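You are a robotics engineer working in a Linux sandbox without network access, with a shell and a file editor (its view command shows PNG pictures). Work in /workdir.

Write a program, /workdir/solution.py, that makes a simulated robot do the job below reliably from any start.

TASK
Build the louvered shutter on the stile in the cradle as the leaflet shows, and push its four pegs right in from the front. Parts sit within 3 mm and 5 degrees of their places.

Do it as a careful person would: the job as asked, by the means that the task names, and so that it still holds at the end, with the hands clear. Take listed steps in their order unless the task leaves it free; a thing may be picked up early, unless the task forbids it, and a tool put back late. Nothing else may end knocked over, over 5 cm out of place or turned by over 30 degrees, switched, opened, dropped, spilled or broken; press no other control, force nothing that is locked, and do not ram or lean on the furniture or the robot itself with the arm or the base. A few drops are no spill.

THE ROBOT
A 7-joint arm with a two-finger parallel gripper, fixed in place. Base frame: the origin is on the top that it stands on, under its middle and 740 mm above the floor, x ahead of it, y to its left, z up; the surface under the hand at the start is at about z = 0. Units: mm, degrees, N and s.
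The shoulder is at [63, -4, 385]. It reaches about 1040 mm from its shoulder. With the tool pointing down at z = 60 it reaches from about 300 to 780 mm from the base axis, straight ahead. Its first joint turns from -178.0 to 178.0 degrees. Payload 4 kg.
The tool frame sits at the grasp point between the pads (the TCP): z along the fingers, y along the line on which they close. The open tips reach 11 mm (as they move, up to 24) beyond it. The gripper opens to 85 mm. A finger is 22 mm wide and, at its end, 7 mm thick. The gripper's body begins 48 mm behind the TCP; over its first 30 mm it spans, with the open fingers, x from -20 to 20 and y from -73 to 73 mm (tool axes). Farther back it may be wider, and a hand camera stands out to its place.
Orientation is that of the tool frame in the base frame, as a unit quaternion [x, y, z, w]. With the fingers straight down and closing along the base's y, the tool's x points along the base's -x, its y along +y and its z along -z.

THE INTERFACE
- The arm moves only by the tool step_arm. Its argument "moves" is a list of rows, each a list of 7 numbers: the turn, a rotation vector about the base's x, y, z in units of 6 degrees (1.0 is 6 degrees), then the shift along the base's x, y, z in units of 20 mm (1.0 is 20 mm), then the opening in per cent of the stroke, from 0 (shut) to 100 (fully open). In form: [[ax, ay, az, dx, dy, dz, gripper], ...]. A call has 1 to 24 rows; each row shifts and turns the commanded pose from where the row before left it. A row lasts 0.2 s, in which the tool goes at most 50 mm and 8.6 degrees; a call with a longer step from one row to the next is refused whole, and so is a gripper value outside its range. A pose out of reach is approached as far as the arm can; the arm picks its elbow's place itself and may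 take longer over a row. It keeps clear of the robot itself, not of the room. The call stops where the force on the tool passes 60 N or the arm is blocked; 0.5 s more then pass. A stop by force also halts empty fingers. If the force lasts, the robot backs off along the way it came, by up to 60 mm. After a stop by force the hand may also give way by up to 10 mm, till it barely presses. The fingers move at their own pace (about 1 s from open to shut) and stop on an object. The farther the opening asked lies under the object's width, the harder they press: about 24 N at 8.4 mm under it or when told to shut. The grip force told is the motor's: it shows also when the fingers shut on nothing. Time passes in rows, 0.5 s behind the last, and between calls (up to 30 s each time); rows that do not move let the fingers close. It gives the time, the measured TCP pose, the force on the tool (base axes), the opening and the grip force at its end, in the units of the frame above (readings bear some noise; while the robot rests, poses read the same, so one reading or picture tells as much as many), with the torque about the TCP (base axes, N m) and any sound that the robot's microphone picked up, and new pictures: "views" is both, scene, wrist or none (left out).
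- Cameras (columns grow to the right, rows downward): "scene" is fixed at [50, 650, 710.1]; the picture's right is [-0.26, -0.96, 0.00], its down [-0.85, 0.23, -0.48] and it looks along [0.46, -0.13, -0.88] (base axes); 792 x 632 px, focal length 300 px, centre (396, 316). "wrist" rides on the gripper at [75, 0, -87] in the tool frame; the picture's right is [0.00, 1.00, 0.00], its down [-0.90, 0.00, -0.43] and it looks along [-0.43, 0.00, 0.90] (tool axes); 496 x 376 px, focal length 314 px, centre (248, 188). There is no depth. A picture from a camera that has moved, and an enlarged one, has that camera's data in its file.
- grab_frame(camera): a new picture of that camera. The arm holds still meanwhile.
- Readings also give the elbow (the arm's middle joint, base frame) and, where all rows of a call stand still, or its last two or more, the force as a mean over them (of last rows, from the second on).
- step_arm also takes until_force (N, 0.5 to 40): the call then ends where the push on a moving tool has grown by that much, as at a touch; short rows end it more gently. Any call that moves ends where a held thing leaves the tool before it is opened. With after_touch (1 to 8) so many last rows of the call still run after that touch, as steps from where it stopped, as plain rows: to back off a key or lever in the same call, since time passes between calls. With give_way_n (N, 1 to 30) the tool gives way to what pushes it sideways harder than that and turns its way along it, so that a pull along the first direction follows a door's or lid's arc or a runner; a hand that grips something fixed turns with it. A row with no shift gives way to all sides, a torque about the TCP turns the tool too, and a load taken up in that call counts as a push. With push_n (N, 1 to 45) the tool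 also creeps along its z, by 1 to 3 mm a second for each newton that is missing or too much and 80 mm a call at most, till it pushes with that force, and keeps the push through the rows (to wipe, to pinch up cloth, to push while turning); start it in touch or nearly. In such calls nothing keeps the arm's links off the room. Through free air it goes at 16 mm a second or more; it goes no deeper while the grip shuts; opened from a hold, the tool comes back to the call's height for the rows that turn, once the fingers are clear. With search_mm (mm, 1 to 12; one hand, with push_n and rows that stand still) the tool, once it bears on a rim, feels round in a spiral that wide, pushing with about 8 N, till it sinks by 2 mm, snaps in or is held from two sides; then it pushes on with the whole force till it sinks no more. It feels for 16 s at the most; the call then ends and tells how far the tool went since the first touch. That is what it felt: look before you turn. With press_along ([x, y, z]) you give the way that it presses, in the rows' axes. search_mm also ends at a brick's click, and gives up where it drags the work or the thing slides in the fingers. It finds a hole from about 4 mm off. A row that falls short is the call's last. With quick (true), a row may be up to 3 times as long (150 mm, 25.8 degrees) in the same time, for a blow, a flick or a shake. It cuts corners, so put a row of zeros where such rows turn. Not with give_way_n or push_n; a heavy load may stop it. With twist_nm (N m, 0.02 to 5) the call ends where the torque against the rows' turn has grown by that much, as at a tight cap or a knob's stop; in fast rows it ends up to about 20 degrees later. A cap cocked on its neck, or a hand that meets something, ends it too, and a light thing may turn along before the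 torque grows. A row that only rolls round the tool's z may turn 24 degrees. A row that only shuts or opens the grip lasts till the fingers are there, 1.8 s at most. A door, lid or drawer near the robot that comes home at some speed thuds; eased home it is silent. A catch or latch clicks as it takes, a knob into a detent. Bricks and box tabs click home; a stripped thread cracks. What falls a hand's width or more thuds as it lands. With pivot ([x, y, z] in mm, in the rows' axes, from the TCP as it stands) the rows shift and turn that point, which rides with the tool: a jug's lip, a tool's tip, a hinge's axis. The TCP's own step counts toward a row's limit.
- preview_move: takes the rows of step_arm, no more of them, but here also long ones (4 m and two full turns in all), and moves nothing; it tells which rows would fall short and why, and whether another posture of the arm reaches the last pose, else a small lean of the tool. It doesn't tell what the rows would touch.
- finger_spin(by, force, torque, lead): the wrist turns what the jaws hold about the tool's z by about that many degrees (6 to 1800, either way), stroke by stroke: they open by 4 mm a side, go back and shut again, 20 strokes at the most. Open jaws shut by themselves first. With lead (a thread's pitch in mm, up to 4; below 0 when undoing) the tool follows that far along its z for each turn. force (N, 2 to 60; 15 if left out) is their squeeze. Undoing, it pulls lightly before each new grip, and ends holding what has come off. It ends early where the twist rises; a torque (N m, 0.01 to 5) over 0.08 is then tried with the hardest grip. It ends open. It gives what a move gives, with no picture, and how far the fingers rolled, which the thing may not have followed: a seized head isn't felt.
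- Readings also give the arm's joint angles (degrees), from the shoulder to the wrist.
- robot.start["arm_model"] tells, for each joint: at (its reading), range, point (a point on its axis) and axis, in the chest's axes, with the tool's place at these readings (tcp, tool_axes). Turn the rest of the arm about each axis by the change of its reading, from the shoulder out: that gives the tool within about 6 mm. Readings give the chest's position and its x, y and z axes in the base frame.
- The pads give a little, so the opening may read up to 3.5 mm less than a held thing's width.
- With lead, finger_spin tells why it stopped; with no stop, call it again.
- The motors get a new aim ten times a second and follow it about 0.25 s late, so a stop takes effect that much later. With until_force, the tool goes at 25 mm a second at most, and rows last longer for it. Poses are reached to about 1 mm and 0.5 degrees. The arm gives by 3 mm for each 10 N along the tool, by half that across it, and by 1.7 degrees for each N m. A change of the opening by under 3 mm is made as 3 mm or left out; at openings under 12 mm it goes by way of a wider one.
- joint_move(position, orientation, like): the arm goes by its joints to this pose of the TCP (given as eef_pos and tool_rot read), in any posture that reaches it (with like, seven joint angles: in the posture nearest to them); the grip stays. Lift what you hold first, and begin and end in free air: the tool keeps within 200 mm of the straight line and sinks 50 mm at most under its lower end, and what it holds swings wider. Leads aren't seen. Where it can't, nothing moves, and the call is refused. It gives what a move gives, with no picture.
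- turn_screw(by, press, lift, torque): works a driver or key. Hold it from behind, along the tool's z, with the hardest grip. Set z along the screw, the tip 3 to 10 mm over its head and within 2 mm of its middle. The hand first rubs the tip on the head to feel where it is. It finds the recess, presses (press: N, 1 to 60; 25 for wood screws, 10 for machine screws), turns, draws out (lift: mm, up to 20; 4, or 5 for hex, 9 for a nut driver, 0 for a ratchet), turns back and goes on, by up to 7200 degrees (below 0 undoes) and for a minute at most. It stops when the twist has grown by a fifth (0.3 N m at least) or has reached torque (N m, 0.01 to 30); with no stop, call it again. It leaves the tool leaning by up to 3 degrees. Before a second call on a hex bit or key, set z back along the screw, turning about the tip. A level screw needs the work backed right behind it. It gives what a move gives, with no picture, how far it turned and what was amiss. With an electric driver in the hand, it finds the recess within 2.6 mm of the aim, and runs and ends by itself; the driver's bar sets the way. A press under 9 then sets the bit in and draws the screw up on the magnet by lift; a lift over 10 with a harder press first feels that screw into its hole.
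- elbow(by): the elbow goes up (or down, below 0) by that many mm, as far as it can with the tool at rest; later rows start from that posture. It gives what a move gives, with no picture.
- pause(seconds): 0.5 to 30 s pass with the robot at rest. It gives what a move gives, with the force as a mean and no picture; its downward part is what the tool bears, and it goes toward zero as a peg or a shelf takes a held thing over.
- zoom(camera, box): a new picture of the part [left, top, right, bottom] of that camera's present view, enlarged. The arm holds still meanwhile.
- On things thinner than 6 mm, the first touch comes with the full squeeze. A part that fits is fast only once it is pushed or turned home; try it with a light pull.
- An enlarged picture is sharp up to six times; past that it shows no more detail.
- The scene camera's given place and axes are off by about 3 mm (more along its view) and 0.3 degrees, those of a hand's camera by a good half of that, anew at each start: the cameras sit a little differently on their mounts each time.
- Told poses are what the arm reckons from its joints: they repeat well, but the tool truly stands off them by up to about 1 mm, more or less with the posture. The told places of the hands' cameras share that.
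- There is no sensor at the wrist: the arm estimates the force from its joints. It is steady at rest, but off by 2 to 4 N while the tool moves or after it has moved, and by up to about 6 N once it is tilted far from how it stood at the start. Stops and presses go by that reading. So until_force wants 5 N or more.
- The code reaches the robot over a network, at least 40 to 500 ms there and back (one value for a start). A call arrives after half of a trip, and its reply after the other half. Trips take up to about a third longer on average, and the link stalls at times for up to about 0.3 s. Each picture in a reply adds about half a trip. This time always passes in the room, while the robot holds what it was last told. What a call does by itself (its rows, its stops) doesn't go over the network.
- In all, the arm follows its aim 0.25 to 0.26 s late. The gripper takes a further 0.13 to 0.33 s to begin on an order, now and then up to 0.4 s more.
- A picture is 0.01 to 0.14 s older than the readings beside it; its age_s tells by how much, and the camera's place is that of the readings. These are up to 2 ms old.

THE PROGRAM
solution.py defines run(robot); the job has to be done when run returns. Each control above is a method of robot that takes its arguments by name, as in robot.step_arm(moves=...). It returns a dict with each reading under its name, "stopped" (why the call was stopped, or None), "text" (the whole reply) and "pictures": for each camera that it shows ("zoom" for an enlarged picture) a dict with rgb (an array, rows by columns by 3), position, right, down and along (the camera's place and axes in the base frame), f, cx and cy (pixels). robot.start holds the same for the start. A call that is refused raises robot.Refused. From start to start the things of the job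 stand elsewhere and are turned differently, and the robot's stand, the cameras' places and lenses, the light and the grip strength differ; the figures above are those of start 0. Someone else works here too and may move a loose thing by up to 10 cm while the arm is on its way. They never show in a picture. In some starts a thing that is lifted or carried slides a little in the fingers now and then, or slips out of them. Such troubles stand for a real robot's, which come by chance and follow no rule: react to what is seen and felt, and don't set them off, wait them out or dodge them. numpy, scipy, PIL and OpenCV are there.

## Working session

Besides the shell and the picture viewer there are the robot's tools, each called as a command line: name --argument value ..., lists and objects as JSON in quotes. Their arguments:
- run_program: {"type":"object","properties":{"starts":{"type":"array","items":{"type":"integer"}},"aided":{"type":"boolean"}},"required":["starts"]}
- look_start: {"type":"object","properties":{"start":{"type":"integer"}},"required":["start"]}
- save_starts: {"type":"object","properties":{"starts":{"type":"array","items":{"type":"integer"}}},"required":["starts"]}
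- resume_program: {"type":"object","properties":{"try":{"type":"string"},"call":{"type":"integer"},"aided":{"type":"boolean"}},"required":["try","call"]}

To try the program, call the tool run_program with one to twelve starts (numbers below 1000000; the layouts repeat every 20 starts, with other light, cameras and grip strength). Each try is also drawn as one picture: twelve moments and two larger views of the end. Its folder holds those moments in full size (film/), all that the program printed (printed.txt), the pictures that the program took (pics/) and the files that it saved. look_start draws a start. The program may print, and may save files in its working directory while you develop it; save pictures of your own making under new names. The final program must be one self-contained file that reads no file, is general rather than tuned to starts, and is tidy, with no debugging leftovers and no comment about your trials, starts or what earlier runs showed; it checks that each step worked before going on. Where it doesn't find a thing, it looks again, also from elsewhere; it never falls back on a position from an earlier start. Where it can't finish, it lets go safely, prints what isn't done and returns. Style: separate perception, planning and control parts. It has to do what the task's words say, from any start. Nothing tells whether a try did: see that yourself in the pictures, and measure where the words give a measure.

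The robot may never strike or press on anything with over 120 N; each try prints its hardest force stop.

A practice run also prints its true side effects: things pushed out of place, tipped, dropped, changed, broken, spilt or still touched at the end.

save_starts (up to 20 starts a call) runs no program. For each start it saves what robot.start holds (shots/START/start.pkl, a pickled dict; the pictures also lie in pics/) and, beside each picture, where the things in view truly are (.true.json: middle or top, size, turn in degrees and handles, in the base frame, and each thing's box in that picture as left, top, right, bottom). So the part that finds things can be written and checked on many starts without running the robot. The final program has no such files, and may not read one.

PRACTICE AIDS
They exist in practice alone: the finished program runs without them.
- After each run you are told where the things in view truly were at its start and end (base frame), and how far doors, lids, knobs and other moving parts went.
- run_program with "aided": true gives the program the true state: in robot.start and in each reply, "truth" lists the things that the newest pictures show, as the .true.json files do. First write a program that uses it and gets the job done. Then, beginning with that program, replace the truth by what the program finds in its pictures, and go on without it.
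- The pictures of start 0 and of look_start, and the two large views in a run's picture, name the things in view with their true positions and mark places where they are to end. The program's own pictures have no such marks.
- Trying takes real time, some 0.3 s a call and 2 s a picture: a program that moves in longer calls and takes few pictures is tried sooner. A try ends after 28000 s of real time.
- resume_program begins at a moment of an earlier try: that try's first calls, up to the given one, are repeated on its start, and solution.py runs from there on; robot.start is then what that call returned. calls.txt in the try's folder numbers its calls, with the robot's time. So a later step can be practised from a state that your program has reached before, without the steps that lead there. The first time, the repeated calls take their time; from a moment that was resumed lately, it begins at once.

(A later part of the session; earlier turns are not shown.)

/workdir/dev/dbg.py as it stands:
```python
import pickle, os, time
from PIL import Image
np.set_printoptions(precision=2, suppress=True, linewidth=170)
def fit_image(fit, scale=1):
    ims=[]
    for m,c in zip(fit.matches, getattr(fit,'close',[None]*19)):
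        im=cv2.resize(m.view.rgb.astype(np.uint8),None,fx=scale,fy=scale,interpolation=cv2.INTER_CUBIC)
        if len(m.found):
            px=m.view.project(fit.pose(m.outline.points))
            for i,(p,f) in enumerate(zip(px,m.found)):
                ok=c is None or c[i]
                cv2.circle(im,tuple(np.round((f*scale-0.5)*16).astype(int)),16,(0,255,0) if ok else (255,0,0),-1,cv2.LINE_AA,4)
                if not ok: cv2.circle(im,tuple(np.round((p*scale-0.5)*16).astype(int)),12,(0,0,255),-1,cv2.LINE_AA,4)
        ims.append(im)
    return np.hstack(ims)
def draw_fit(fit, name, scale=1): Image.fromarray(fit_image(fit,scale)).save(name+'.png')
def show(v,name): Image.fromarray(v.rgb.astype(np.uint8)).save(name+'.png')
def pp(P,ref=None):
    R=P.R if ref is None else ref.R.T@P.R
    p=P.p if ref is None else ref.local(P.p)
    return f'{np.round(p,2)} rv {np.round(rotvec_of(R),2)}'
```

run_program --starts '[63,7,2,10]'

```text
start 63: the program ran to its end; ended at 542 s after 276 calls; force stops 0; side effects: none; picture: runs/047_start63/film.png
truly, at the start (base frame, mm): upper shutter stile middle [178.0, -327.0, 18.0], turned 125.0 degrees; tenoned shutter rail middle [766.0, 123.0, 15.0], turned 53.0 degrees; tenoned shutter rail middle [856.0, 204.0, 15.0], turned 37.0 degrees; louver slat middle [323.0, -341.0, 15.0], turned 40.0 degrees; louver slat middle [331.0, -231.0, 12.0], turned 39.0 degrees; louver slat middle [435.0, -255.0, 15.0], turned 44.0 degrees; louver slat middle [466.0, -182.0, 15.0], turned 46.0 degrees; louver slat middle [508.0, -154.0, 15.0], turned 44.0 degrees; louver slat middle [536.0, -110.0, 15.0], turned 45.0 degrees; louver slat middle [593.0, -77.0, 15.0], turned 37.0 degrees; louver slat middle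 [637.0, -24.0, 15.0], turned 49.0 degrees; louver slat middle [690.0, 7.0, 15.0], turned 48.0 degrees; louver slat middle [706.0, 68.0, 15.0], turned 43.0 degrees; square walnut peg middle [635.0, 197.0, 8.0], turned 51.0 degrees; square walnut peg middle [580.0, 289.0, 8.0], turned 87.0 degrees; square walnut peg middle [649.0, 326.0, 8.0], turned 45.0 degrees
truly, at the end (base frame, mm): upper shutter stile middle [176.0, -328.0, 18.0], turned 124.0 degrees; tenoned shutter rail middle [320.0, -125.0, 116.0], turned 45.0 degrees; tenoned shutter rail middle [564.0, 118.0, 116.0], turned 45.0 degrees; louver slat middle [347.0, -95.0, 116.0], turned -100.0 degrees; louver slat middle [388.0, -54.0, 116.0], turned -100.0 degrees; louver slat middle [370.0, -76.0, 116.0], turned -100.0 degrees; louver slat middle [413.0, -35.0, 116.0], turned -100.0 degrees; louver slat middle [508.0, -154.0, 15.0], turned 44.0 degrees; louver slat middle [536.0, -110.0, 15.0], turned 45.0 degrees; louver slat middle [593.0, -77.0, 15.0], turned 37.0 degrees; louver slat middle [637.0, -24.0, 15.0], turned 49.0 degrees; louver slat middle [690.0, 7.0, 15.0], turned 48.0 degrees; louver slat middle [706.0, 68.0, 15.0], turned 43.0 degrees; square walnut peg middle [580.0, 289.0, 8.0], turned 87.0 degrees; square walnut peg middle [649.0, 326.0, 8.0], turned 45.0 degrees; lower shutter stile middle [442.0, -3.0, 36.0], turned 45.0 degrees
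rail 1: the rail is not where it was
slat 2: the slat slipped out of the fingers
calls 276 time 541.6

start 7: the program ran to its end; ended at 516 s after 228 calls; force stops 0; side effects: none; picture: runs/047_start7/film.png
truly, at the start (base frame, mm): upper shutter stile middle [141.0, -212.0, 18.0], turned 159.0 degrees; tenoned shutter rail middle [272.0, 545.0, 15.0], turned 84.0 degrees; tenoned shutter rail middle [301.0, 649.0, 15.0], turned 85.0 degrees; louver slat middle [308.0, -90.0, 15.0], turned 93.0 degrees; louver slat middle [335.0, -30.0, 15.0], turned 84.0 degrees; louver slat middle [318.0, 30.0, 15.0], turned 90.0 degrees; louver slat middle [311.0, 100.0, 15.0], turned 90.0 degrees; louver slat middle [327.0, 153.0, 15.0], turned 88.0 degrees; louver slat middle [335.0, 219.0, 15.0], turned 90.0 degrees; louver slat middle [316.0, 269.0, 15.0], turned 91.0 degrees; louver slat middle [304.0, 322.0, 15.0], turned 86.0 degrees; louver slat middle [307.0, 387.0, 15.0], turned 94.0 degrees; louver slat middle [320.0, 462.0, 15.0], turned 83.0 degrees; square walnut peg middle [153.0, 473.0, 8.0], turned 103.0 degrees; square walnut peg middle [141.0, 539.0, 8.0], turned 87.0 degrees; square walnut peg middle [144.0, 607.0, 8.0], turned -40.0 degrees
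truly, at the end (base frame, mm): upper shutter stile middle [141.0, -212.0, 18.0], turned 159.0 degrees; tenoned shutter rail middle [165.0, 38.0, 116.0], turned 90.0 degrees; tenoned shutter rail middle [165.0, 382.0, 116.0], turned 90.0 degrees; louver slat middle [164.0, 167.0, 116.0], turned -55.0 degrees; louver slat middle [165.0, 108.0, 116.0], turned 125.0 degrees; louver slat middle [165.0, 137.0, 116.0], turned 125.0 degrees; louver slat middle [311.0, 100.0, 15.0], turned 90.0 degrees; louver slat middle [165.0, 79.0, 116.0], turned -55.0 degrees; louver slat middle [335.0, 219.0, 15.0], turned 90.0 degrees; louver slat middle [316.0, 269.0, 15.0], turned 91.0 degrees; louver slat middle [304.0, 322.0, 15.0], turned 86.0 degrees; louver slat middle [307.0, 387.0, 15.0], turned 94.0 degrees; louver slat middle [320.0, 462.0, 15.0], turned 83.0 degrees; lower shutter stile middle [165.0, 210.0, 36.0], turned 90.0 degrees; leaflet middle [-8.0, 543.0, 133.0], turned 92.0 degrees
rail 1: the rail is not where it was
calls 228 time 514.8

start 2: the program ran to its end; ended at 537 s after 232 calls; force stops 0; side effects: none; picture: runs/047_start2/film.png
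truly, at the start (base frame, mm): upper shutter stile middle [245.0, -168.0, 18.0], turned -174.0 degrees; tenoned shutter rail middle [474.0, 578.0, 15.0], turned 86.0 degrees; tenoned shutter rail middle [436.0, 670.0, 15.0], turned 91.0 degrees; louver slat middle [400.0, -74.0, 12.0], turned 100.0 degrees; louver slat middle [470.0, -7.0, 15.0], turned 89.0 degrees; louver slat middle [489.0, 86.0, 15.0], turned 91.0 degrees; louver slat middle [470.0, 144.0, 15.0], turned 89.0 degrees; louver slat middle [478.0, 201.0, 15.0], turned 90.0 degrees; louver slat middle [478.0, 262.0, 15.0], turned 96.0 degrees; louver slat middle [483.0, 328.0, 15.0], turned 89.0 degrees; louver slat middle [475.0, 384.0, 15.0], turned 87.0 degrees; louver slat middle [484.0, 446.0, 15.0], turned 88.0 degrees; louver slat middle [475.0, 514.0, 15.0], turned 88.0 degrees; square walnut peg middle [270.0, 517.0, 8.0], turned 134.0 degrees; square walnut peg middle [357.0, 519.0, 8.0], turned 71.0 degrees; square walnut peg middle [234.0, 576.0, 8.0], turned 66.0 degrees
truly, at the end (base frame, mm): upper shutter stile middle [245.0, -170.0, 18.0], turned -175.0 degrees; tenoned shutter rail middle [315.0, 432.0, 116.0], turned 90.0 degrees; tenoned shutter rail middle [315.0, 88.0, 116.0], turned 91.0 degrees; louver slat middle [315.0, 158.0, 116.0], turned 125.0 degrees; louver slat middle [315.0, 129.0, 116.0], turned -55.0 degrees; louver slat middle [315.0, 187.0, 116.0], turned -55.0 degrees; louver slat middle [315.0, 217.0, 116.0], turned -55.0 degrees; louver slat middle [478.0, 201.0, 15.0], turned 90.0 degrees; louver slat middle [478.0, 262.0, 15.0], turned 96.0 degrees; louver slat middle [483.0, 328.0, 15.0], turned 89.0 degrees; louver slat middle [475.0, 384.0,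 15.0], turned 87.0 degrees; louver slat middle [484.0, 446.0, 15.0], turned 88.0 degrees; louver slat middle [475.0, 514.0, 15.0], turned 88.0 degrees; square walnut peg middle [270.0, 517.0, 8.0], turned 134.0 degrees; square walnut peg middle [357.0, 519.0, 8.0], turned 71.0 degrees; square walnut peg middle [234.0, 576.0, 8.0], turned 66.0 degrees
slat 2: the slat has shifted in the fingers
calls 232 time 536.4

start 10: the program ran to its end; ended at 418 s after 215 calls; force stops 0; side effects: none; picture: runs/047_start10/film.png
truly, at the start (base frame, mm): upper shutter stile middle [178.0, -199.0, 18.0], turned -169.0 degrees; tenoned shutter rail middle [417.0, 575.0, 15.0], turned 97.0 degrees; tenoned shutter rail middle [385.0, 710.0, 15.0], turned 86.0 degrees; louver slat middle [351.0, -72.0, 12.0], turned 113.0 degrees; louver slat middle [402.0, 29.0, 15.0], turned 87.0 degrees; louver slat middle [418.0, 80.0, 15.0], turned 90.0 degrees; louver slat middle [421.0, 134.0, 15.0], turned 95.0 degrees; louver slat middle [438.0, 210.0, 15.0], turned 91.0 degrees; louver slat middle [434.0, 265.0, 15.0], turned 93.0 degrees; louver slat middle [430.0, 324.0, 15.0], turned 93.0 degrees; louver slat middle [418.0, 380.0, 15.0], turned 90.0 degrees; louver slat middle [412.0, 441.0, 15.0], turned 91.0 degrees; louver slat middle [423.0, 493.0, 15.0], turned 89.0 degrees; square walnut peg middle [166.0, 493.0, 8.0], turned -68.0 degrees; square walnut peg middle [226.0, 586.0, 8.0], turned 59.0 degrees; square walnut peg middle [165.0, 632.0, 8.0], turned 97.0 degrees
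truly, at the end (base frame, mm): upper shutter stile middle [178.0, -199.0, 18.0], turned -169.0 degrees; tenoned shutter rail middle [265.0, 87.0, 116.0], turned 90.0 degrees; tenoned shutter rail middle [264.0, 431.0, 116.0], turned 90.0 degrees; louver slat middle [265.0, 129.0, 116.0], turned -54.0 degrees; louver slat middle [264.0, 158.0, 116.0], turned -55.0 degrees; louver slat middle [265.0, 187.0, 116.0], turned -55.0 degrees; louver slat middle [267.0, 217.0, 116.0], turned -55.0 degrees; louver slat middle [438.0, 210.0, 15.0], turned 91.0 degrees; louver slat middle [434.0, 265.0, 15.0], turned 93.0 degrees; louver slat middle [430.0, 324.0, 15.0], turned 93.0 degrees; louver slat middle [418.0, 380.0, 15.0], turned 90.0 degrees; louver slat middle [412.0, 441.0, 15.0], turned 91.0 degrees; louver slat middle [423.0, 493.0, 15.0], turned 89.0 degrees; square walnut peg middle [166.0, 493.0, 8.0], turned -68.0 degrees; square walnut peg middle [165.0, 632.0, 8.0], turned 97.0 degrees; lower shutter stile middle [265.0, 260.0, 36.0], turned 90.0 degrees
calls 215 time 417.5
```

```bash
cd /workdir; grep -A3 -B1 DROOP runs/047_start{63,7,10}/log.txt | grep "DROOP\|fit held\|feel" | cut -c6-140;  awk '/DROOP 30/{p=1} p' runs/047_start2/log.txt | grep -v " jm \|REFUSED\|built lower" | cut -c1-150 | head -22
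```

```text
047_start63/log.txt-[182 383] feel 2.6 err [-0.6  0.7  2.4] F [-0.4  2.4  8.7] T [0.05, 0.12, 0.12]
047_start63/log.txt:[184 387] DROOP 30
047_start63/log.txt-[188 392] fit held slat [-0.74 -0.86  0.55] rv [ 0.16  0.34 -0.36] sup 0.96 end 1.00 n 87
047_start63/log.txt-[190 393] fit held slat [-1.15 -0.12 -0.64] rv [-0.06 -0.26  0.07] sup 0.99 end 0.95 n 69
047_start63/log.txt-[260 521] feel 4.0 err [-0.1  0.6  3.9] F [-1.7  1.1  2.4] T [-0.01, -0.23, 0.02]
047_start63/log.txt:[262 527] DROOP 45
047_start63/log.txt-[268 534] fit held slat [-0.22 -0.6  -3.01] rv [0.15 1.39 0.07] sup 0.93 end 0.86 n 86
047_start63/log.txt-[270 535] fit held slat [1.98 0.31 0.44] rv [-0.15  1.18 -0.06] sup 0.94 end 1.00 n 68
047_start7/log.txt-[132 322] feel 4.2 err [-0.1 -0.3  4. ] F [ 0.6 -0.4 -0.8] T [-0.19, 0.37, -0.04]
047_start7/log.txt:[134 327] DROOP 30
047_start7/log.txt-[139 334] fit held slat [0.69 1.05 0.66] rv [-0.05  0.33 -0.55] sup 0.98 end 1.00 n 91
047_start7/log.txt-[141 336] fit held slat [-0.05 -0.17 -0.15] rv [-0.27 -0.47  0.02] sup 1.00 end 1.00 n 70
047_start7/log.txt-[213 491] feel 4.5 err [-0.3 -0.3  4.1] F [-1.4 -3.4  6.6] T [-0.07, 0.21, -0.02]
047_start7/log.txt:[215 498] DROOP 45
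047_start7/log.txt-[220 504] fit held slat [0.02 1.83 1.12] rv [-0.1  -1.05  0.07] sup 0.95 end 0.86 n 87
047_start7/log.txt-[222 506] fit held slat [ 1.42 -1.21 -0.66] rv [-0.07  0.86  0.17] sup 1.00 end 1.00 n 70
047_start10/log.txt-[123 248] feel 2.1 err [-0.4  0.3  2.1] F [-2.2  0.   6.4] T [-0.09, -0.55, 0.07]
047_start10/log.txt:[125 253] DROOP 30
047_start10/log.txt-[129 258] fit held slat [0.06 0.8  1.85] rv [-0.   -0.05  0.47] sup 0.93 end 1.00 n 86
047_start10/log.txt-[131 259] fit held slat [-0.48 -0.03 -0.39] rv [ 0.01 -0.46 -0.18] sup 1.00 end 1.00 n 68
047_start10/log.txt-[199 395] feel 2.3 err [-0.5  0.1  2.4] F [-2.3 -0.2  8.3] T [-0.37, -0.23, -0.07]
047_start10/log.txt:[201 401] DROOP 45
047_start10/log.txt-[207 408] fit held slat [-0.16  1.09  0.97] rv [-0.12 -0.42 -0.1 ] sup 0.98 end 1.00 n 89
047_start10/log.txt-[209 410] fit held slat [-0.52 -0.63  0.49] rv [-0.   -0.06 -0.  ] sup 1.00 end 1.00 n 68
[104 249] DROOP 30
[108 254] fit held slat [ -6.68  -0.19 -18.39] rv [-0.18 24.32 -0.03] sup 0.90 end 0.74 n 77
[108 254] PRINT slat 2: the slat has shifted in the fingers
[110 256] fit held slat [ 0.46 -0.14  0.38] rv [0.   0.22 0.  ] sup 0.85 end 0.63 n 74
[115 276] feel 1.4 err [ 0.6 -0.2  1. ] F [ 2.  -3.4  6.3] T [0.19, -0.06, 0.22]
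[116 278] opening 40.0 -> 40.8 grip 0.0
[135 328] fit lying slat [ 0.    0.02 -0.  ] rv [-0.5   0.01  0.  ] sup 0.88 end 0.96 n 311
[135 328] stray slat [ 245. -168.   39.] 3 ('[ 245.8  -168.07   39.  ] rv [  0.     0.   -83.99]', array([ 0.1 , -0.99,  0.  ]), array([0., 0., 1.]))
[135 328] survey [('slat', [246.0, -168.0, 39.0])] missing []
[139 346] fit lying slat [-0.38 -0.33 -0.  ] rv [0.   0.   0.04] sup 1.00 end 1.00 n 123
[140 348] feel -0.5 err [-0.2 -0.6 -0.2] F [-2.6  6.1  1.5] T [0.08, -0.36, 0.32]
[141 350] opening 0 -> 32.0 grip 42.8
[147 367] fit held slat [ 0.17 -0.75  2.01] rv [-0.04 -0.19 -0.24] sup 0.92 end 1.00 n 86
[149 369] fit held slat [2.05 0.2  0.09] rv [-0.   -0.07  0.21] sup 1.00 end 1.00 n 70
[152 374] feel 0.5 err [0.2 0.7 0.6] F [ 0.3  2.6 -0.1] T [-0.23, -0.16, 0.2]
[153 376] opening 37.0 -> 36.9 grip 0.1
[155 377] ===== slat 3
[158 384] fit lying slat [ 0.34 -0.35  0.  ] rv [-0.   0.   0.1] sup 1.00 end 1.00 n 123
[159 387] feel -0.7 err [ 0.4 -0.9 -0.3] F [ 0.  -0.9 -0.7] T [0.19, -0.27, 0.14]
[160 389] opening 0 -> 32.0 grip 42.7
[165 396] fit held slat [ 0.56 -0.34  0.51] rv [-0.04 -0.62  0.3 ] sup 1.00 end 1.00 n 54
[165 396] fit built upper stile [0.55 1.24 0.15] rv [ 0.    0.   -0.05] sup 0.97 end 1.00 n 38
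```

```bash
cd /workdir; wc -l src/*.py; cat dev/build.sh; cat dev/dsum.sh; ls runs | tail -5
```

```text
   229 src/a_base.py
   208 src/b_parts.py
   453 src/c_view.py
   365 src/k_kin.py
   421 src/l_grips.py
   165 src/m_arm.py
   160 src/n_look.py
   159 src/p_hand.py
   287 src/r_job.py
  2447 total
#!/bin/bash
# usage: build.sh final | build.sh 'python lines'
cd /workdir
if [ "$1" = final ]; then cat src/*.py > solution.py; else (cat src/*.py dev/dbg.py; echo "$PRE"; cat dev/hook.py; echo "$1"; shift; for f in "$@"; do cat $f; done) > solution.py; fi
python3 -c "exec(compile(open('/workdir/solution.py').read(),'solution.py','exec'))"
grep -h LAYOUT "$@" | awk '{n++; ok+=($3=="OK")} END{print ok" of "n}'; for f in "$@"; do awk '/^LAYOUT/{p=($3=="FAILED")} p' $f | cut -c1-170 | awk '/^LAYOUT/{if(buf)print buf; print; buf=""; next} /^ = /{buf=$0; next} {buf=buf"\n"$0} END{print buf}' | tail -n 40; done; cat "$@" | grep '^ \* \|^  ! ' | sed 's/^ \* [a-z ]*[0-9]*: //; s/\[.*//' | sort | uniq -c | sort -rn
046_start7
047_start10
047_start2
047_start63
047_start7
```

```bash
cd /workdir; cp -r src tmp/src_047; sed -n 1,60p dev/dry.py; (time OMP_NUM_THREADS=1 python3 dev/dry.py 0 1 0 1 2 3 4 > tmp/dry_a.txt 2>&1) 2>&1 | grep real &  (OMP_NUM_THREADS=1 python3 dev/dry.py 0 2 5 6 7 8 9 > tmp/dry_b.txt 2>&1); wait; bash dev/dsum.sh tmp/dry_a.txt tmp/dry_b.txt
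```

```text
"""dry run: planning only, perfect perception, random drops.  usage: dry.py pdrop seed layouts..."""
__name__='x'; exec(open('/workdir/dev/feas.py').read())
import types,traceback
class Refused(Exception): pass
class Dry:
    Refused=Refused
    def __init__(s,st,kin):
        s.start=st; s.kin=kin; s.pose=Pose(st['eef_pos'],Rotation.from_quat(st['tool_rot']).as_matrix()); s.q=np.array(st['joint angles']); s.w=85.; s.stop=0; s.drop=None; s.events=[]; s.n=0
    def reading(s,stopped=None):
        s.n+=1
        return {'eef_pos':s.pose.p,'tool_rot':Rotation.from_matrix(s.pose.R).as_quat(),'joint angles':s.q,'ft_force':np.zeros(3),'width':s.w,'stopped':stopped}
    def tick(s,dt):
        if s.drop is None or B.arm.held is None: return False
        s.drop-=dt
        if s.drop>0: return False
        s.drop=None; s.stop=0; s.w=0; land(B.arm.held.kind,s.pose@B.arm.held.pose); return True
    def step_arm(s,moves,**k):
        for m in moves:
            p=s.pose.turned(np.array(m[:3])*6).shifted(np.array(m[3:6])*20); q=s.kin.nearest(p,s.q)
            if q is None: say('  ! unreachable row',p.p.round(),s.q.round()); return s.reading('fell short')
            if np.abs(q-s.q)[3:].max()>40: say('  ! jump',s.q.round(),q.round())
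            s.pose,s.q=p,q; s.w=max(m[6]*0.85,s.stop)
            if m[6]>0: s.stop=0
            if s.tick(0.2): return s.reading('left the tool')
        s.tick(0.0); s.drop=s.drop and max(s.drop-0.7,0.01)
        return s.reading()
    def joint_move(s,position,like,orientation):
        like=np.array(like); sw=s.kin.sweep(s.q,like)
        for p,q in sw:
            s.pose,s.q=p,q
            if s.tick(2.8/len(sw)): return s.reading('left the tool')
        s.pose=Pose(position,Rotation.from_quat(orientation).as_matrix()); return s.reading()
def say(*a): OUT.append(' '.join(map(str,a)))
def land(kind,pose,side=None,spread=25):
    w=B.world; ground=w.solid()
    for i in range(200):
        upright=abs(pose.x[2])>0.7 or kind is PEG
        yaw=RNG.uniform(0,360) if upright else bearing(pose.x)+RNG.normal()*20
        p=Pose(pose.p*[1,1,0]+RNG.normal(size=3)*[1,1,0]*(spread+25*(upright and kind is not PEG)+i/4),turn(yaw*EZ))
        k=(RNG.choice([0,0,0,1]) if kind is RAIL else RNG.choice([0,0,0,0,1,2,3]) if kind is UPPER_STILE else 0) if side is None else side
        r=settled(kind,p,ground) if k==0 else on_table(kind,p@quarter_turns(-k))
        if r.z[2]<0.85 and k==0: continue
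        if (ground+STAND).distance(r(kind.skin)).min()<(-3 if k==0 else -0.1) or w.overhang(r.p[None])[0]>25 or r.p[2]>60: continue
        break
    part=Part(kind,r,True); HIDDEN.append(part); say('  drop',kind.name,'side',part.side,'at',w.stile.local(r.p).round(),'x',(w.stile.R.T@r.x).round(2),'z%.2f'%r.z[2],'r%.0f'%np.hypot(*r.p[:2]))
class F:
    def __init__(s,p): s.pose=p; s.support=s.end_support=1; s.count=100
fit_lying=lambda views,kind,guess,*a: F(guess)
fit_held=lambda views,held,tool,ob: F(tool@held.pose)
fit_placed=lambda views,part,ob: F(part.pose)
is_in_place=lambda *a: True
def wood_share(view,slat,table):
    e=B.world.stile.local(view.camera.p)-B.world.stile.local(slat.pose.p); a=bearing(e)
    if not -128<a<-38: say('  ! slat view',round(a))
    return 1
peg_gap=lambda views,*a: 0 if views else say('  ! no peg view') or 0
Arm.view=lambda s,points=None: types.SimpleNamespace(camera=s.pose@s.camera,clear=1,free_of=lambda x:1)
def _survey(s):
    s.overview(s.OVERVIEW)
    for part in list(HIDDEN): _examine(s,part.kind,part.pose.p)
real	2m45.354s
7 of 10
LAYOUT 0 FAILED slat 1 27s 164
 = slat 1
 * slat 1: no clear route
LAYOUT 6 FAILED slat 1 18s 149
 = slat 1
 * slat 1: no clear route
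LAYOUT 8 FAILED slat 1 21s 149
 = slat 1
 * slat 1: no clear route
      3 no clear route
```

```bash
cd /workdir; cat src/k_kin.py
```

```text
# =============================================================================
# Planning
# =============================================================================


class Setback(Exception):
    """A step did not work or cannot be planned."""


class Kinematics:
    """The arm as a ball shoulder, an elbow and a ball wrist."""

    SWIVELS = np.arange(-75.0, 76.0, 7.5)
    LIMIT_MARGIN = np.array([5.0, 5.0, 10.0, 3.0, 10.0, 4.0, 8.0])

    def __init__(self, start):
        model = start["arm_model"]
        points = np.array(model["point"]) + start["chest position"]
        tcp = np.array(model["tcp"]) + start["chest position"]
        self.shoulder = np.array([points[0, 0], points[0, 1], points[1, 2]])
        self.upper_arm = np.linalg.norm(points[3] - points[1])
        self.forearm = np.linalg.norm(points[5] - points[3])
        self.hand = np.linalg.norm(tcp - points[5])
        self.limits = np.array(model["range"])

    def outward(self, point):
        """The level direction from the shoulder to a point."""
        return unit((point - self.shoulder) * [1, 1, 0])

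    def faces(self, point):
        """Whether the arm can turn toward a point without meeting the post of its stand."""
        return -140 < bearing(self.outward(point)) < 100

    def forward(self, joints):
        """Elbows, wrists, TCPs and tool axes for rows of joint angles."""
        q = np.atleast_2d(joints) * [1, 1, -1, 1, -1, 1, -1]
        upper = Rotation.from_euler("ZYZ", q[:, :3], degrees=True)
        fore = upper * Rotation.from_euler("Y", q[:, 3:4], degrees=True)
        tool = fore * Rotation.from_euler("ZYZ", q[:, 4:] + [0, 0, 180], degrees=True)
        elbow = self.shoulder + self.upper_arm * upper.apply(EZ)
        wrist = elbow + self.forearm * fore.apply(EZ)
        return elbow, wrist, wrist + self.hand * tool.apply(EZ), tool.as_matrix()

    def solutions(self, pose):
        """Joint angles that reach the pose, limits aside: for each swivel of the elbow, two wrists."""
        reach = pose.p - self.hand * pose.z - self.shoulder
        span = np.linalg.norm(reach)
        bend = (span ** 2 - self.upper_arm ** 2 - self.forearm ** 2) / (2 * self.upper_arm * self.forearm)
        if not -1 < bend < 1 or np.hypot(*reach[:2]) < 100:
            return np.empty((0, 7))
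        line = reach / span
        rise = unit(EZ - line * line[2])
        out = np.outer(cos(self.SWIVELS), rise) + np.outer(sin(self.SWIVELS), np.cross(line, rise))
        along = (self.upper_arm ** 2 - self.forearm ** 2 + span ** 2) / (2 * span)
        elbow = along * line + np.sqrt(self.upper_arm ** 2 - along ** 2) * out
        upper, fore = unit(elbow), unit(reach - elbow)
        hinge = unit(np.cross(upper, fore))
        shoulder_axes = np.stack([np.cross(hinge, upper), hinge, upper], axis=2)
        fore_axes = np.stack([np.cross(hinge, fore), hinge, fore], axis=2)
        wrist_axes = fore_axes.transpose(0, 2, 1) @ pose.R @ np.diag([-1.0, -1.0, 1.0])
        shoulder = min(self._ball_angles(shoulder_axes), key=lambda q: np.abs(q[:, 2]).min())
        elbow_angle = np.full((len(upper), 1), np.degrees(np.arccos(bend)))
        joints = np.vstack([np.hstack([shoulder, elbow_angle, wrist]) for wrist in self._ball_angles(wrist_axes)])
        return (joints * [1, 1, -1, 1, -1, 1, -1] + 180) % 360 - 180

    def posture(self, pose, near=None):
        """The easiest joint angles that reach the pose well inside the limits, and their cost.

        With `near`, the way from those angles counts as well. Out of reach gives (None, inf).
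        """
        joints = self.solutions(pose)
        if not len(joints) or joints[0, 3] < 14:
            return None, np.inf
        room = np.minimum(joints - self.limits[:, 0], self.limits[:, 1] - joints) - self.LIMIT_MARGIN
        cost = (np.abs(np.tile(self.SWIVELS, 2)) / 25 + np.abs(joints[:, 4]) / 150 + np.abs(joints[:, 6]) / 360
                + 1.5 * ramp(joints[:, 5], 25, 0) + ramp(joints[:, 3], 40, 14) ** 2
                + (ramp(room, 12, 0) ** 2).sum(axis=1))
        if near is not None:
            cost += np.abs(joints - near)[:, 3:].sum(axis=1) / 400
        cost[room.min(axis=1) < 0] = np.inf
        best = cost.argmin()
        return (joints[best] if np.isfinite(cost[best]) else None), cost[best]

    def nearest(self, pose, near):
        """The joint angles for the pose that are nearest to those given, or None."""
        joints = self.solutions(pose)
        if not len(joints):
            return None
        gap = np.abs(joints - near) @ [0.2, 1, 0.2, 1, 1, 1, 1] + np.abs(np.tile(self.SWIVELS, 2))
        gap[np.minimum(joints - self.limits[:, 0], self.limits[:, 1] - joints).min(axis=1) < 2] = np.inf
        return joints[gap.argmin()] if np.isfinite(gap.min()) else None

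    def sweep(self, first, last):
        """Tool poses and joint angles along an even turn of all joints, about 40 mm or 8 degrees apart."""
        travel = np.abs(last - first) @ [2.0, 2.0, 1.0, 1.5, 0.8, 0.8, 0.8]
        joints = np.linspace(first, last, 2 + int(max(np.abs(last - first).max() / 8, travel / 14)))[1:]
        _, _, places, axes = self.forward(joints)
        return [(Pose(*place), q) for *place, q in zip(places, axes, joints)]

    @staticmethod
    def _ball_angles(axes):
        """Both sets of z-y-z angles for each of these rotation matrices."""
        first = np.arctan2(axes[:, 1, 2], axes[:, 0, 2])
        second = np.arccos(np.clip(axes[:, 2, 2], -1, 1))
        third = np.arctan2(axes[:, 2, 1], -axes[:, 2, 0])
        angles = np.degrees(np.column_stack([first, second, third]))
        flipped = (angles * [1, -1, 1] + [360, 180, 360]) % 360 - 180
        return angles, flipped


def straight(start, end, step=40.0, spin=7.5):
    """Poses along a straight line, at most `step` mm and `spin` degrees apart."""
    count = max(np.linalg.norm(end.p - start.p) / step, np.linalg.norm(rotvec_of(end.R @ start.R.T)) / spin)
    count = max(1, int(np.ceil(count)))
    return [start.toward(end, (i + 1) / count) for i in range(count)]


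def leaning(out, lean):
    """Tool axes that point `lean` degrees from straight down toward `out`, the camera on that side."""
    z_axis, x_axis = sin(lean) * out - cos(lean) * EZ, cos(lean) * out + sin(lean) * EZ
    return np.column_stack([x_axis, np.cross(z_axis, x_axis), z_axis])


def laden_skin(opening, held):
    """Points on the hand and on the part that it holds, if any, in the tool frame."""
    points = hand_skin(round(opening))
    return points if held is None else np.vstack([points, held.pose(held.kind.skin)])


class World:
    """What is known to stand where: fixtures by name, loose parts, and parts that are built in."""

    def __init__(self):
        self.fixtures = {}
        self.loose, self.built = [], []
        self.last_seen = {}
        self.stile = None
        self.table_outline = None

    def solid(self, *without):
        parts = [part.solid for part in self.loose + self.built if part not in without]
        return sum(parts + list(self.fixtures.values()), TABLE)

    def shutter(self):
        """All that has been built on the lower stile."""
        return sum([part.solid for part in self.built[1:]], Solid())

    def lose(self, part):
        """Notes that a part is no longer known to be where it was."""
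        self.loose, self.built = ([other for other in parts if other is not part] for parts in (self.loose, self.built))
        self.last_seen[part.kind] = part.pose.p * [1, 1, 0]

    def all_of(self, kind):
        return [part for part in self.loose if part.kind is kind]

    @property
    def stage(self):
        """The upper stile while it lies on the table, where slats are laid across it to be gripped anew."""
        return next(iter(self.all_of(UPPER_STILE)), None)

    def built_of(self, kind):
        return [part for part in self.built if part.kind is kind]

    def slat_in(self, slot):
        """Whether a slat was put in the slot with this number."""
        places = [self.stile.local(slat.pose.p)[0] for slat in self.built_of(SLAT)]
        return 0 <= slot < len(SLOT_X) and any(abs(x - SLOT_X[slot]) < 10 for x in places)

    def peg_in(self, stile, mortise):
        """The peg that was put in this hole, or None."""
        seat = peg_seat(stile, mortise)
        return next((peg for peg in self.built_of(PEG) if np.linalg.norm(peg.pose.p - seat.p) < 50), None)

    def missing(self, kind, held):
        """How many parts of this kind are neither built in, nor held, nor known to lie somewhere."""
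        return kind.count - [part.kind for part in self.loose + self.built + [held] if part].count(kind)

    def lookalikes(self, kind):
        """The known solids that could be taken for a part of this kind, or hide it."""
        cradle = Solid() if kind is PEG else self.fixtures["cradle"] + self.built[0].solid
        return sum([part.solid for part in self.loose], self.shutter() + STAND + self.fixtures["leaflet"] + cradle)

    def mark_table(self):
        """Takes the area between the things that stand on the table as safe to lay parts on."""
        things = sum([part.solid for part in self.loose], self.fixtures["cradle"] + STAND)
        self.table_outline = ConvexHull(things.corners().reshape(-1, 3)[:, :2]).equations

    def overhang(self, points):
        """How far each point lies outside that area; below zero if inside."""
        return (points[..., :2] @ self.table_outline[:, :2].T + self.table_outline[:, 2]).max(axis=-1)


class Planner:
    """Checks poses against the world, and finds viewpoints."""

    LINK_RADIUS = 50.0

    def __init__(self, kinematics, world):
        self.kinematics, self.world = kinematics, world

    def hand_clearance(self, pose, opening, obstacles, held=None):
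        """The least distance of the hand, and of a part held in it, from the obstacles."""
        return (obstacles + STAND).near(pose.p, 260).distance(pose(laden_skin(opening, held))).min()

    def link_clearance(self, joints, obstacles):
        elbow, wrist, tcp, _ = (values[0] for values in self.kinematics.forward(joints))
        links = (self.kinematics.shoulder, elbow), (elbow, wrist), (wrist, (wrist + tcp) / 2)
        points = np.vstack([np.linspace(start, end, 9) for start, end in links])
        return obstacles.distance(points).min() - self.LINK_RADIUS

    def cost(self, pose, opening, obstacles, margin, near=None, held=None):
        """How awkward the pose is for the arm; infinite if out of reach or too near something."""
        joints, cost = self.kinematics.posture(pose, near)
        if joints is None or self.link_clearance(joints, obstacles) < 15:
            return np.inf
        return cost if self.hand_clearance(pose, opening, obstacles, held) >= margin else np.inf

    def viewpoints(self, points, distance, joints, opening, yaws=(0, 30, -30, 60, -60, 90, -90),
                   leans=(20, 5, -10, 35, 50), unlike=()):
        """Poses from which the hand camera sees these points from about that far, best first.

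        The camera keeps away from the places that it is to be `unlike`.
        """
        target, obstacles = points.mean(axis=0), self.world.solid(*self.world.loose)
        sight = np.array([-sin(20), 0, cos(20)])
        choices = []
        for yaw, lean in itertools.product(yaws, leans):
            axes = leaning(turn(yaw * EZ) @ self.kinematics.outward(target), lean)
            pose = Pose(target - axes @ (LENS.p + distance * sight), axes)
            eye = pose(LENS.p)
            hidden = (obstacles.grown(-1) + STAND).hides(eye, points).mean()
            sameness = sum(ramp(angle_between(eye - target, place - target), 50, 5) for place in unlike)
            cost = self.cost(pose, opening, self.world.solid(), 20, joints)
            choices.append((cost + abs(lean - 20) / 25 + 4 * hidden + 6 * sameness, pose))
        return [pose for cost, pose in sorted(choices, key=lambda choice: choice[0]) if np.isfinite(cost)]


class Trip:
    """The way of the hand to a goal: straight up, across by its joints, and straight down.

    A held part is kept low, over the table and away from the shutter, in case it slips. It is given
    room to droop in the fingers, beside the shutter and above the layer in which a moved part may
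    lie unseen. Each of these zones has its own clearance.
    """

    MARGINS = (22.0, 12.0)
    LOOSE_LAYER = 36.0
    LEVELS = (0, 64, 85, 115, 150, 195, 245, 300, 360, 430)
    LANE_ENDS, LANE_YS, WIDE = 290.0, (-135.0, -175.0), 460.0

    def __init__(self, planner, start, joints, goal, opening, held):
        self.planner, self.kinematics, self.world = planner, planner.kinematics, planner.world
        self.opening, self.held, self.skin = opening, held, laden_skin(opening, held)
        self.start, self.first = start, joints
        self.goal, self.last = goal, self.kinematics.posture(goal, joints)[0]
        if self.last is None:
            raise Setback("a pose is out of reach")
        droop = 0.0 if held is None else 0.45 * np.linalg.norm(held.pose.p)
        self.obstacles = self.world.solid()
        self.zones = [self.obstacles, TABLE.at(Pose((self.LOOSE_LAYER + droop) * EZ))]
        self.zones += [self.world.shutter().grown(2 * droop)] if droop > 15 else []
        self.rooms = [self._clearances(pose) - 2 for pose in (start, goal)]
        self.tops = {}

    def stations(self):
        """Poses with their joint angles, from the top of the rise to the top of the descent."""
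        for margin, lanes in itertools.product(self.MARGINS, self._lanes()):
            routes = [next(filter(None, (self._route(lane, level, margin) for level in self.LEVELS)), None)
                      for lane in lanes]
            if any(routes):
                return min(filter(None, routes), key=lambda route: route[0])[1]
        raise Setback("no clear route")

    def _lanes(self):
        """Groups of lists of places for a held part to pass: none, in front of the cradle, or wide of the robot."""
        if self.held is None:
            return [[[]]]
        stile, ends = self.world.stile, [pose(self.held.pose.p) for pose in (self.start, self.goal)]
        xs = [np.clip(stile.local(end)[0], -self.LANE_ENDS, self.LANE_ENDS) for end in ends]
        pairs = [[stile([x, y, 0]) for x in xs] for y in self.LANE_YS]
        pairs += [[self.kinematics.shoulder + self.WIDE * self.kinematics.outward(end) for end in ends]]
        groups = [[pair[:1], pair[1:], pair] for pair in pairs]
        return [[[], *groups[0]], *groups[1:]]

    def _raised(self, pose, joints, room, level):
        """A pose above a level, with its joints, to which a clear line leads up from an end of the trip; or None.

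        It lies in, out or aside, and leans outward, as the arm's reach and the things nearby demand.
        """
        if level - pose(self.skin)[:, 2].min() < 1:
            return pose, joints
        out = self.kinematics.outward(pose.p)
        across = np.cross(out, EZ)
        for lean, aside, shift in itertools.product((0, 20), (0, 70, -70), (0, -40, 40, -80, 80, -130)):
            raised = pose.turned(lean * across).shifted(shift * out + aside * across)
            raised = raised.shifted((level - raised(self.skin)[:, 2].min()) * EZ)
            if self.kinematics.posture(raised)[0] is not None:
                top = self.kinematics.nearest(raised, joints)
                if top is not None and all(self._clear(step, top, room.clip(max=6)) for step in straight(pose, raised)):
                    return raised, top
        return None

    def _between(self, up, over, lane):
        """Stations between two others, near enough to each other for the hand to keep to its line."""
        change = over[1] - up[1]
        count = (np.abs(change) / [70, 60, 90, 70, 90, 80, 400 if self.held is None else 110]).max()
        if self.held is None:
            shares = np.linspace(0, 1, int(count) + 2)[1:-1]
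            _, _, places, axes = self.kinematics.forward(up[1] + np.append(shares, 0)[:, None] * change)
            return [(Pose(*place), up[1] + share * change) for *place, share in zip(places, axes, shares)]
        corners = np.array([up[0](self.held.pose.p), *lane, over[0](self.held.pose.p)]) * [1, 1, 0]
        marks = np.append(0, np.cumsum(np.linalg.norm(np.diff(corners, axis=0), axis=1) + 1))
        count, marks = max(count, marks[-1] / 330), marks / marks[-1]
        shares = np.concatenate([np.linspace(*pair, int(count * (pair[1] - pair[0])) + 2)[1:]
                                 for pair in zip(marks, marks[1:])])[:-1]
        stations = []
        for share in shares:
            _, _, (place,), (axes,) = self.kinematics.forward(up[1] + share * change)
            pose = Pose(place, axes)
            spot = np.array([np.interp(share, marks, values) for values in corners.T])
            level = np.interp(share, (0, 1), [end(self.skin)[:, 2].min() for end, _ in (up, over)])
            pose = pose.shifted((spot - pose(self.held.pose.p)) * [1, 1, 0] + (level - pose(self.skin)[:, 2].min()) * EZ)
            stations.append((pose, self.kinematics.nearest(pose, up[1] + share * change)))
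        return stations

    def _clearances(self, pose):
        return np.array([self.planner.hand_clearance(pose, self.opening, zone, self.held) for zone in self.zones])

    def _clear(self, pose, joints, needed):
        return (self.planner.link_clearance(joints, self.obstacles) >= min(needed[0], 10)
                and np.all(self._clearances(pose) >= needed))

    def _room(self, pose):
        """The clearances that can be asked for at a pose, given what there is at the ends of the trip."""
        return np.minimum(*(room + 0.15 * np.linalg.norm(pose.p - end.p)
                            for end, room in zip((self.start, self.goal), self.rooms)))

    def _route(self, lane, level, margin):
        """The risk and the stations of the route by a lane at a level, or None if it isn't clear."""
        if level not in self.tops:
            ends = zip((self.start, self.goal), (self.first, self.last), self.rooms)
            self.tops[level] = [self._raised(*end, level) for end in ends]
        up, over = self.tops[level]
        if up is None or over is None:
            return None
        stations = [up, *self._between(up, over, lane), over]
        if any(joints is None for _, joints in stations):
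            return None
        across = [step for (_, first), (_, last) in zip(stations, stations[1:])
                  for step in self.kinematics.sweep(first, last)][:-1]
        if not all(self._clear(pose, joints, self._room(pose).clip(max=margin)) for pose, joints in across[::-1]):
            return None
        poses = straight(self.start, up[0]) + [pose for pose, _ in across] + straight(self.goal, over[0])
        return self._risk(poses) + 3 * len(stations), stations

    def _risk(self, poses):
        """How badly the held part might land, summed over the poses."""
        if self.held is None:
            return 0.0
        middles = np.array([pose(self.held.pose.p) for pose in poses])
        x, y, _ = self.world.stile.local(middles).T
        over_shutter = ramp(np.abs(x), 290, 215) * ramp(y, -120, -50)
        return np.sum(middles[:, 2] / 150 + 2 * over_shutter + 8 * ramp(self.world.overhang(middles), -25, 50))
```

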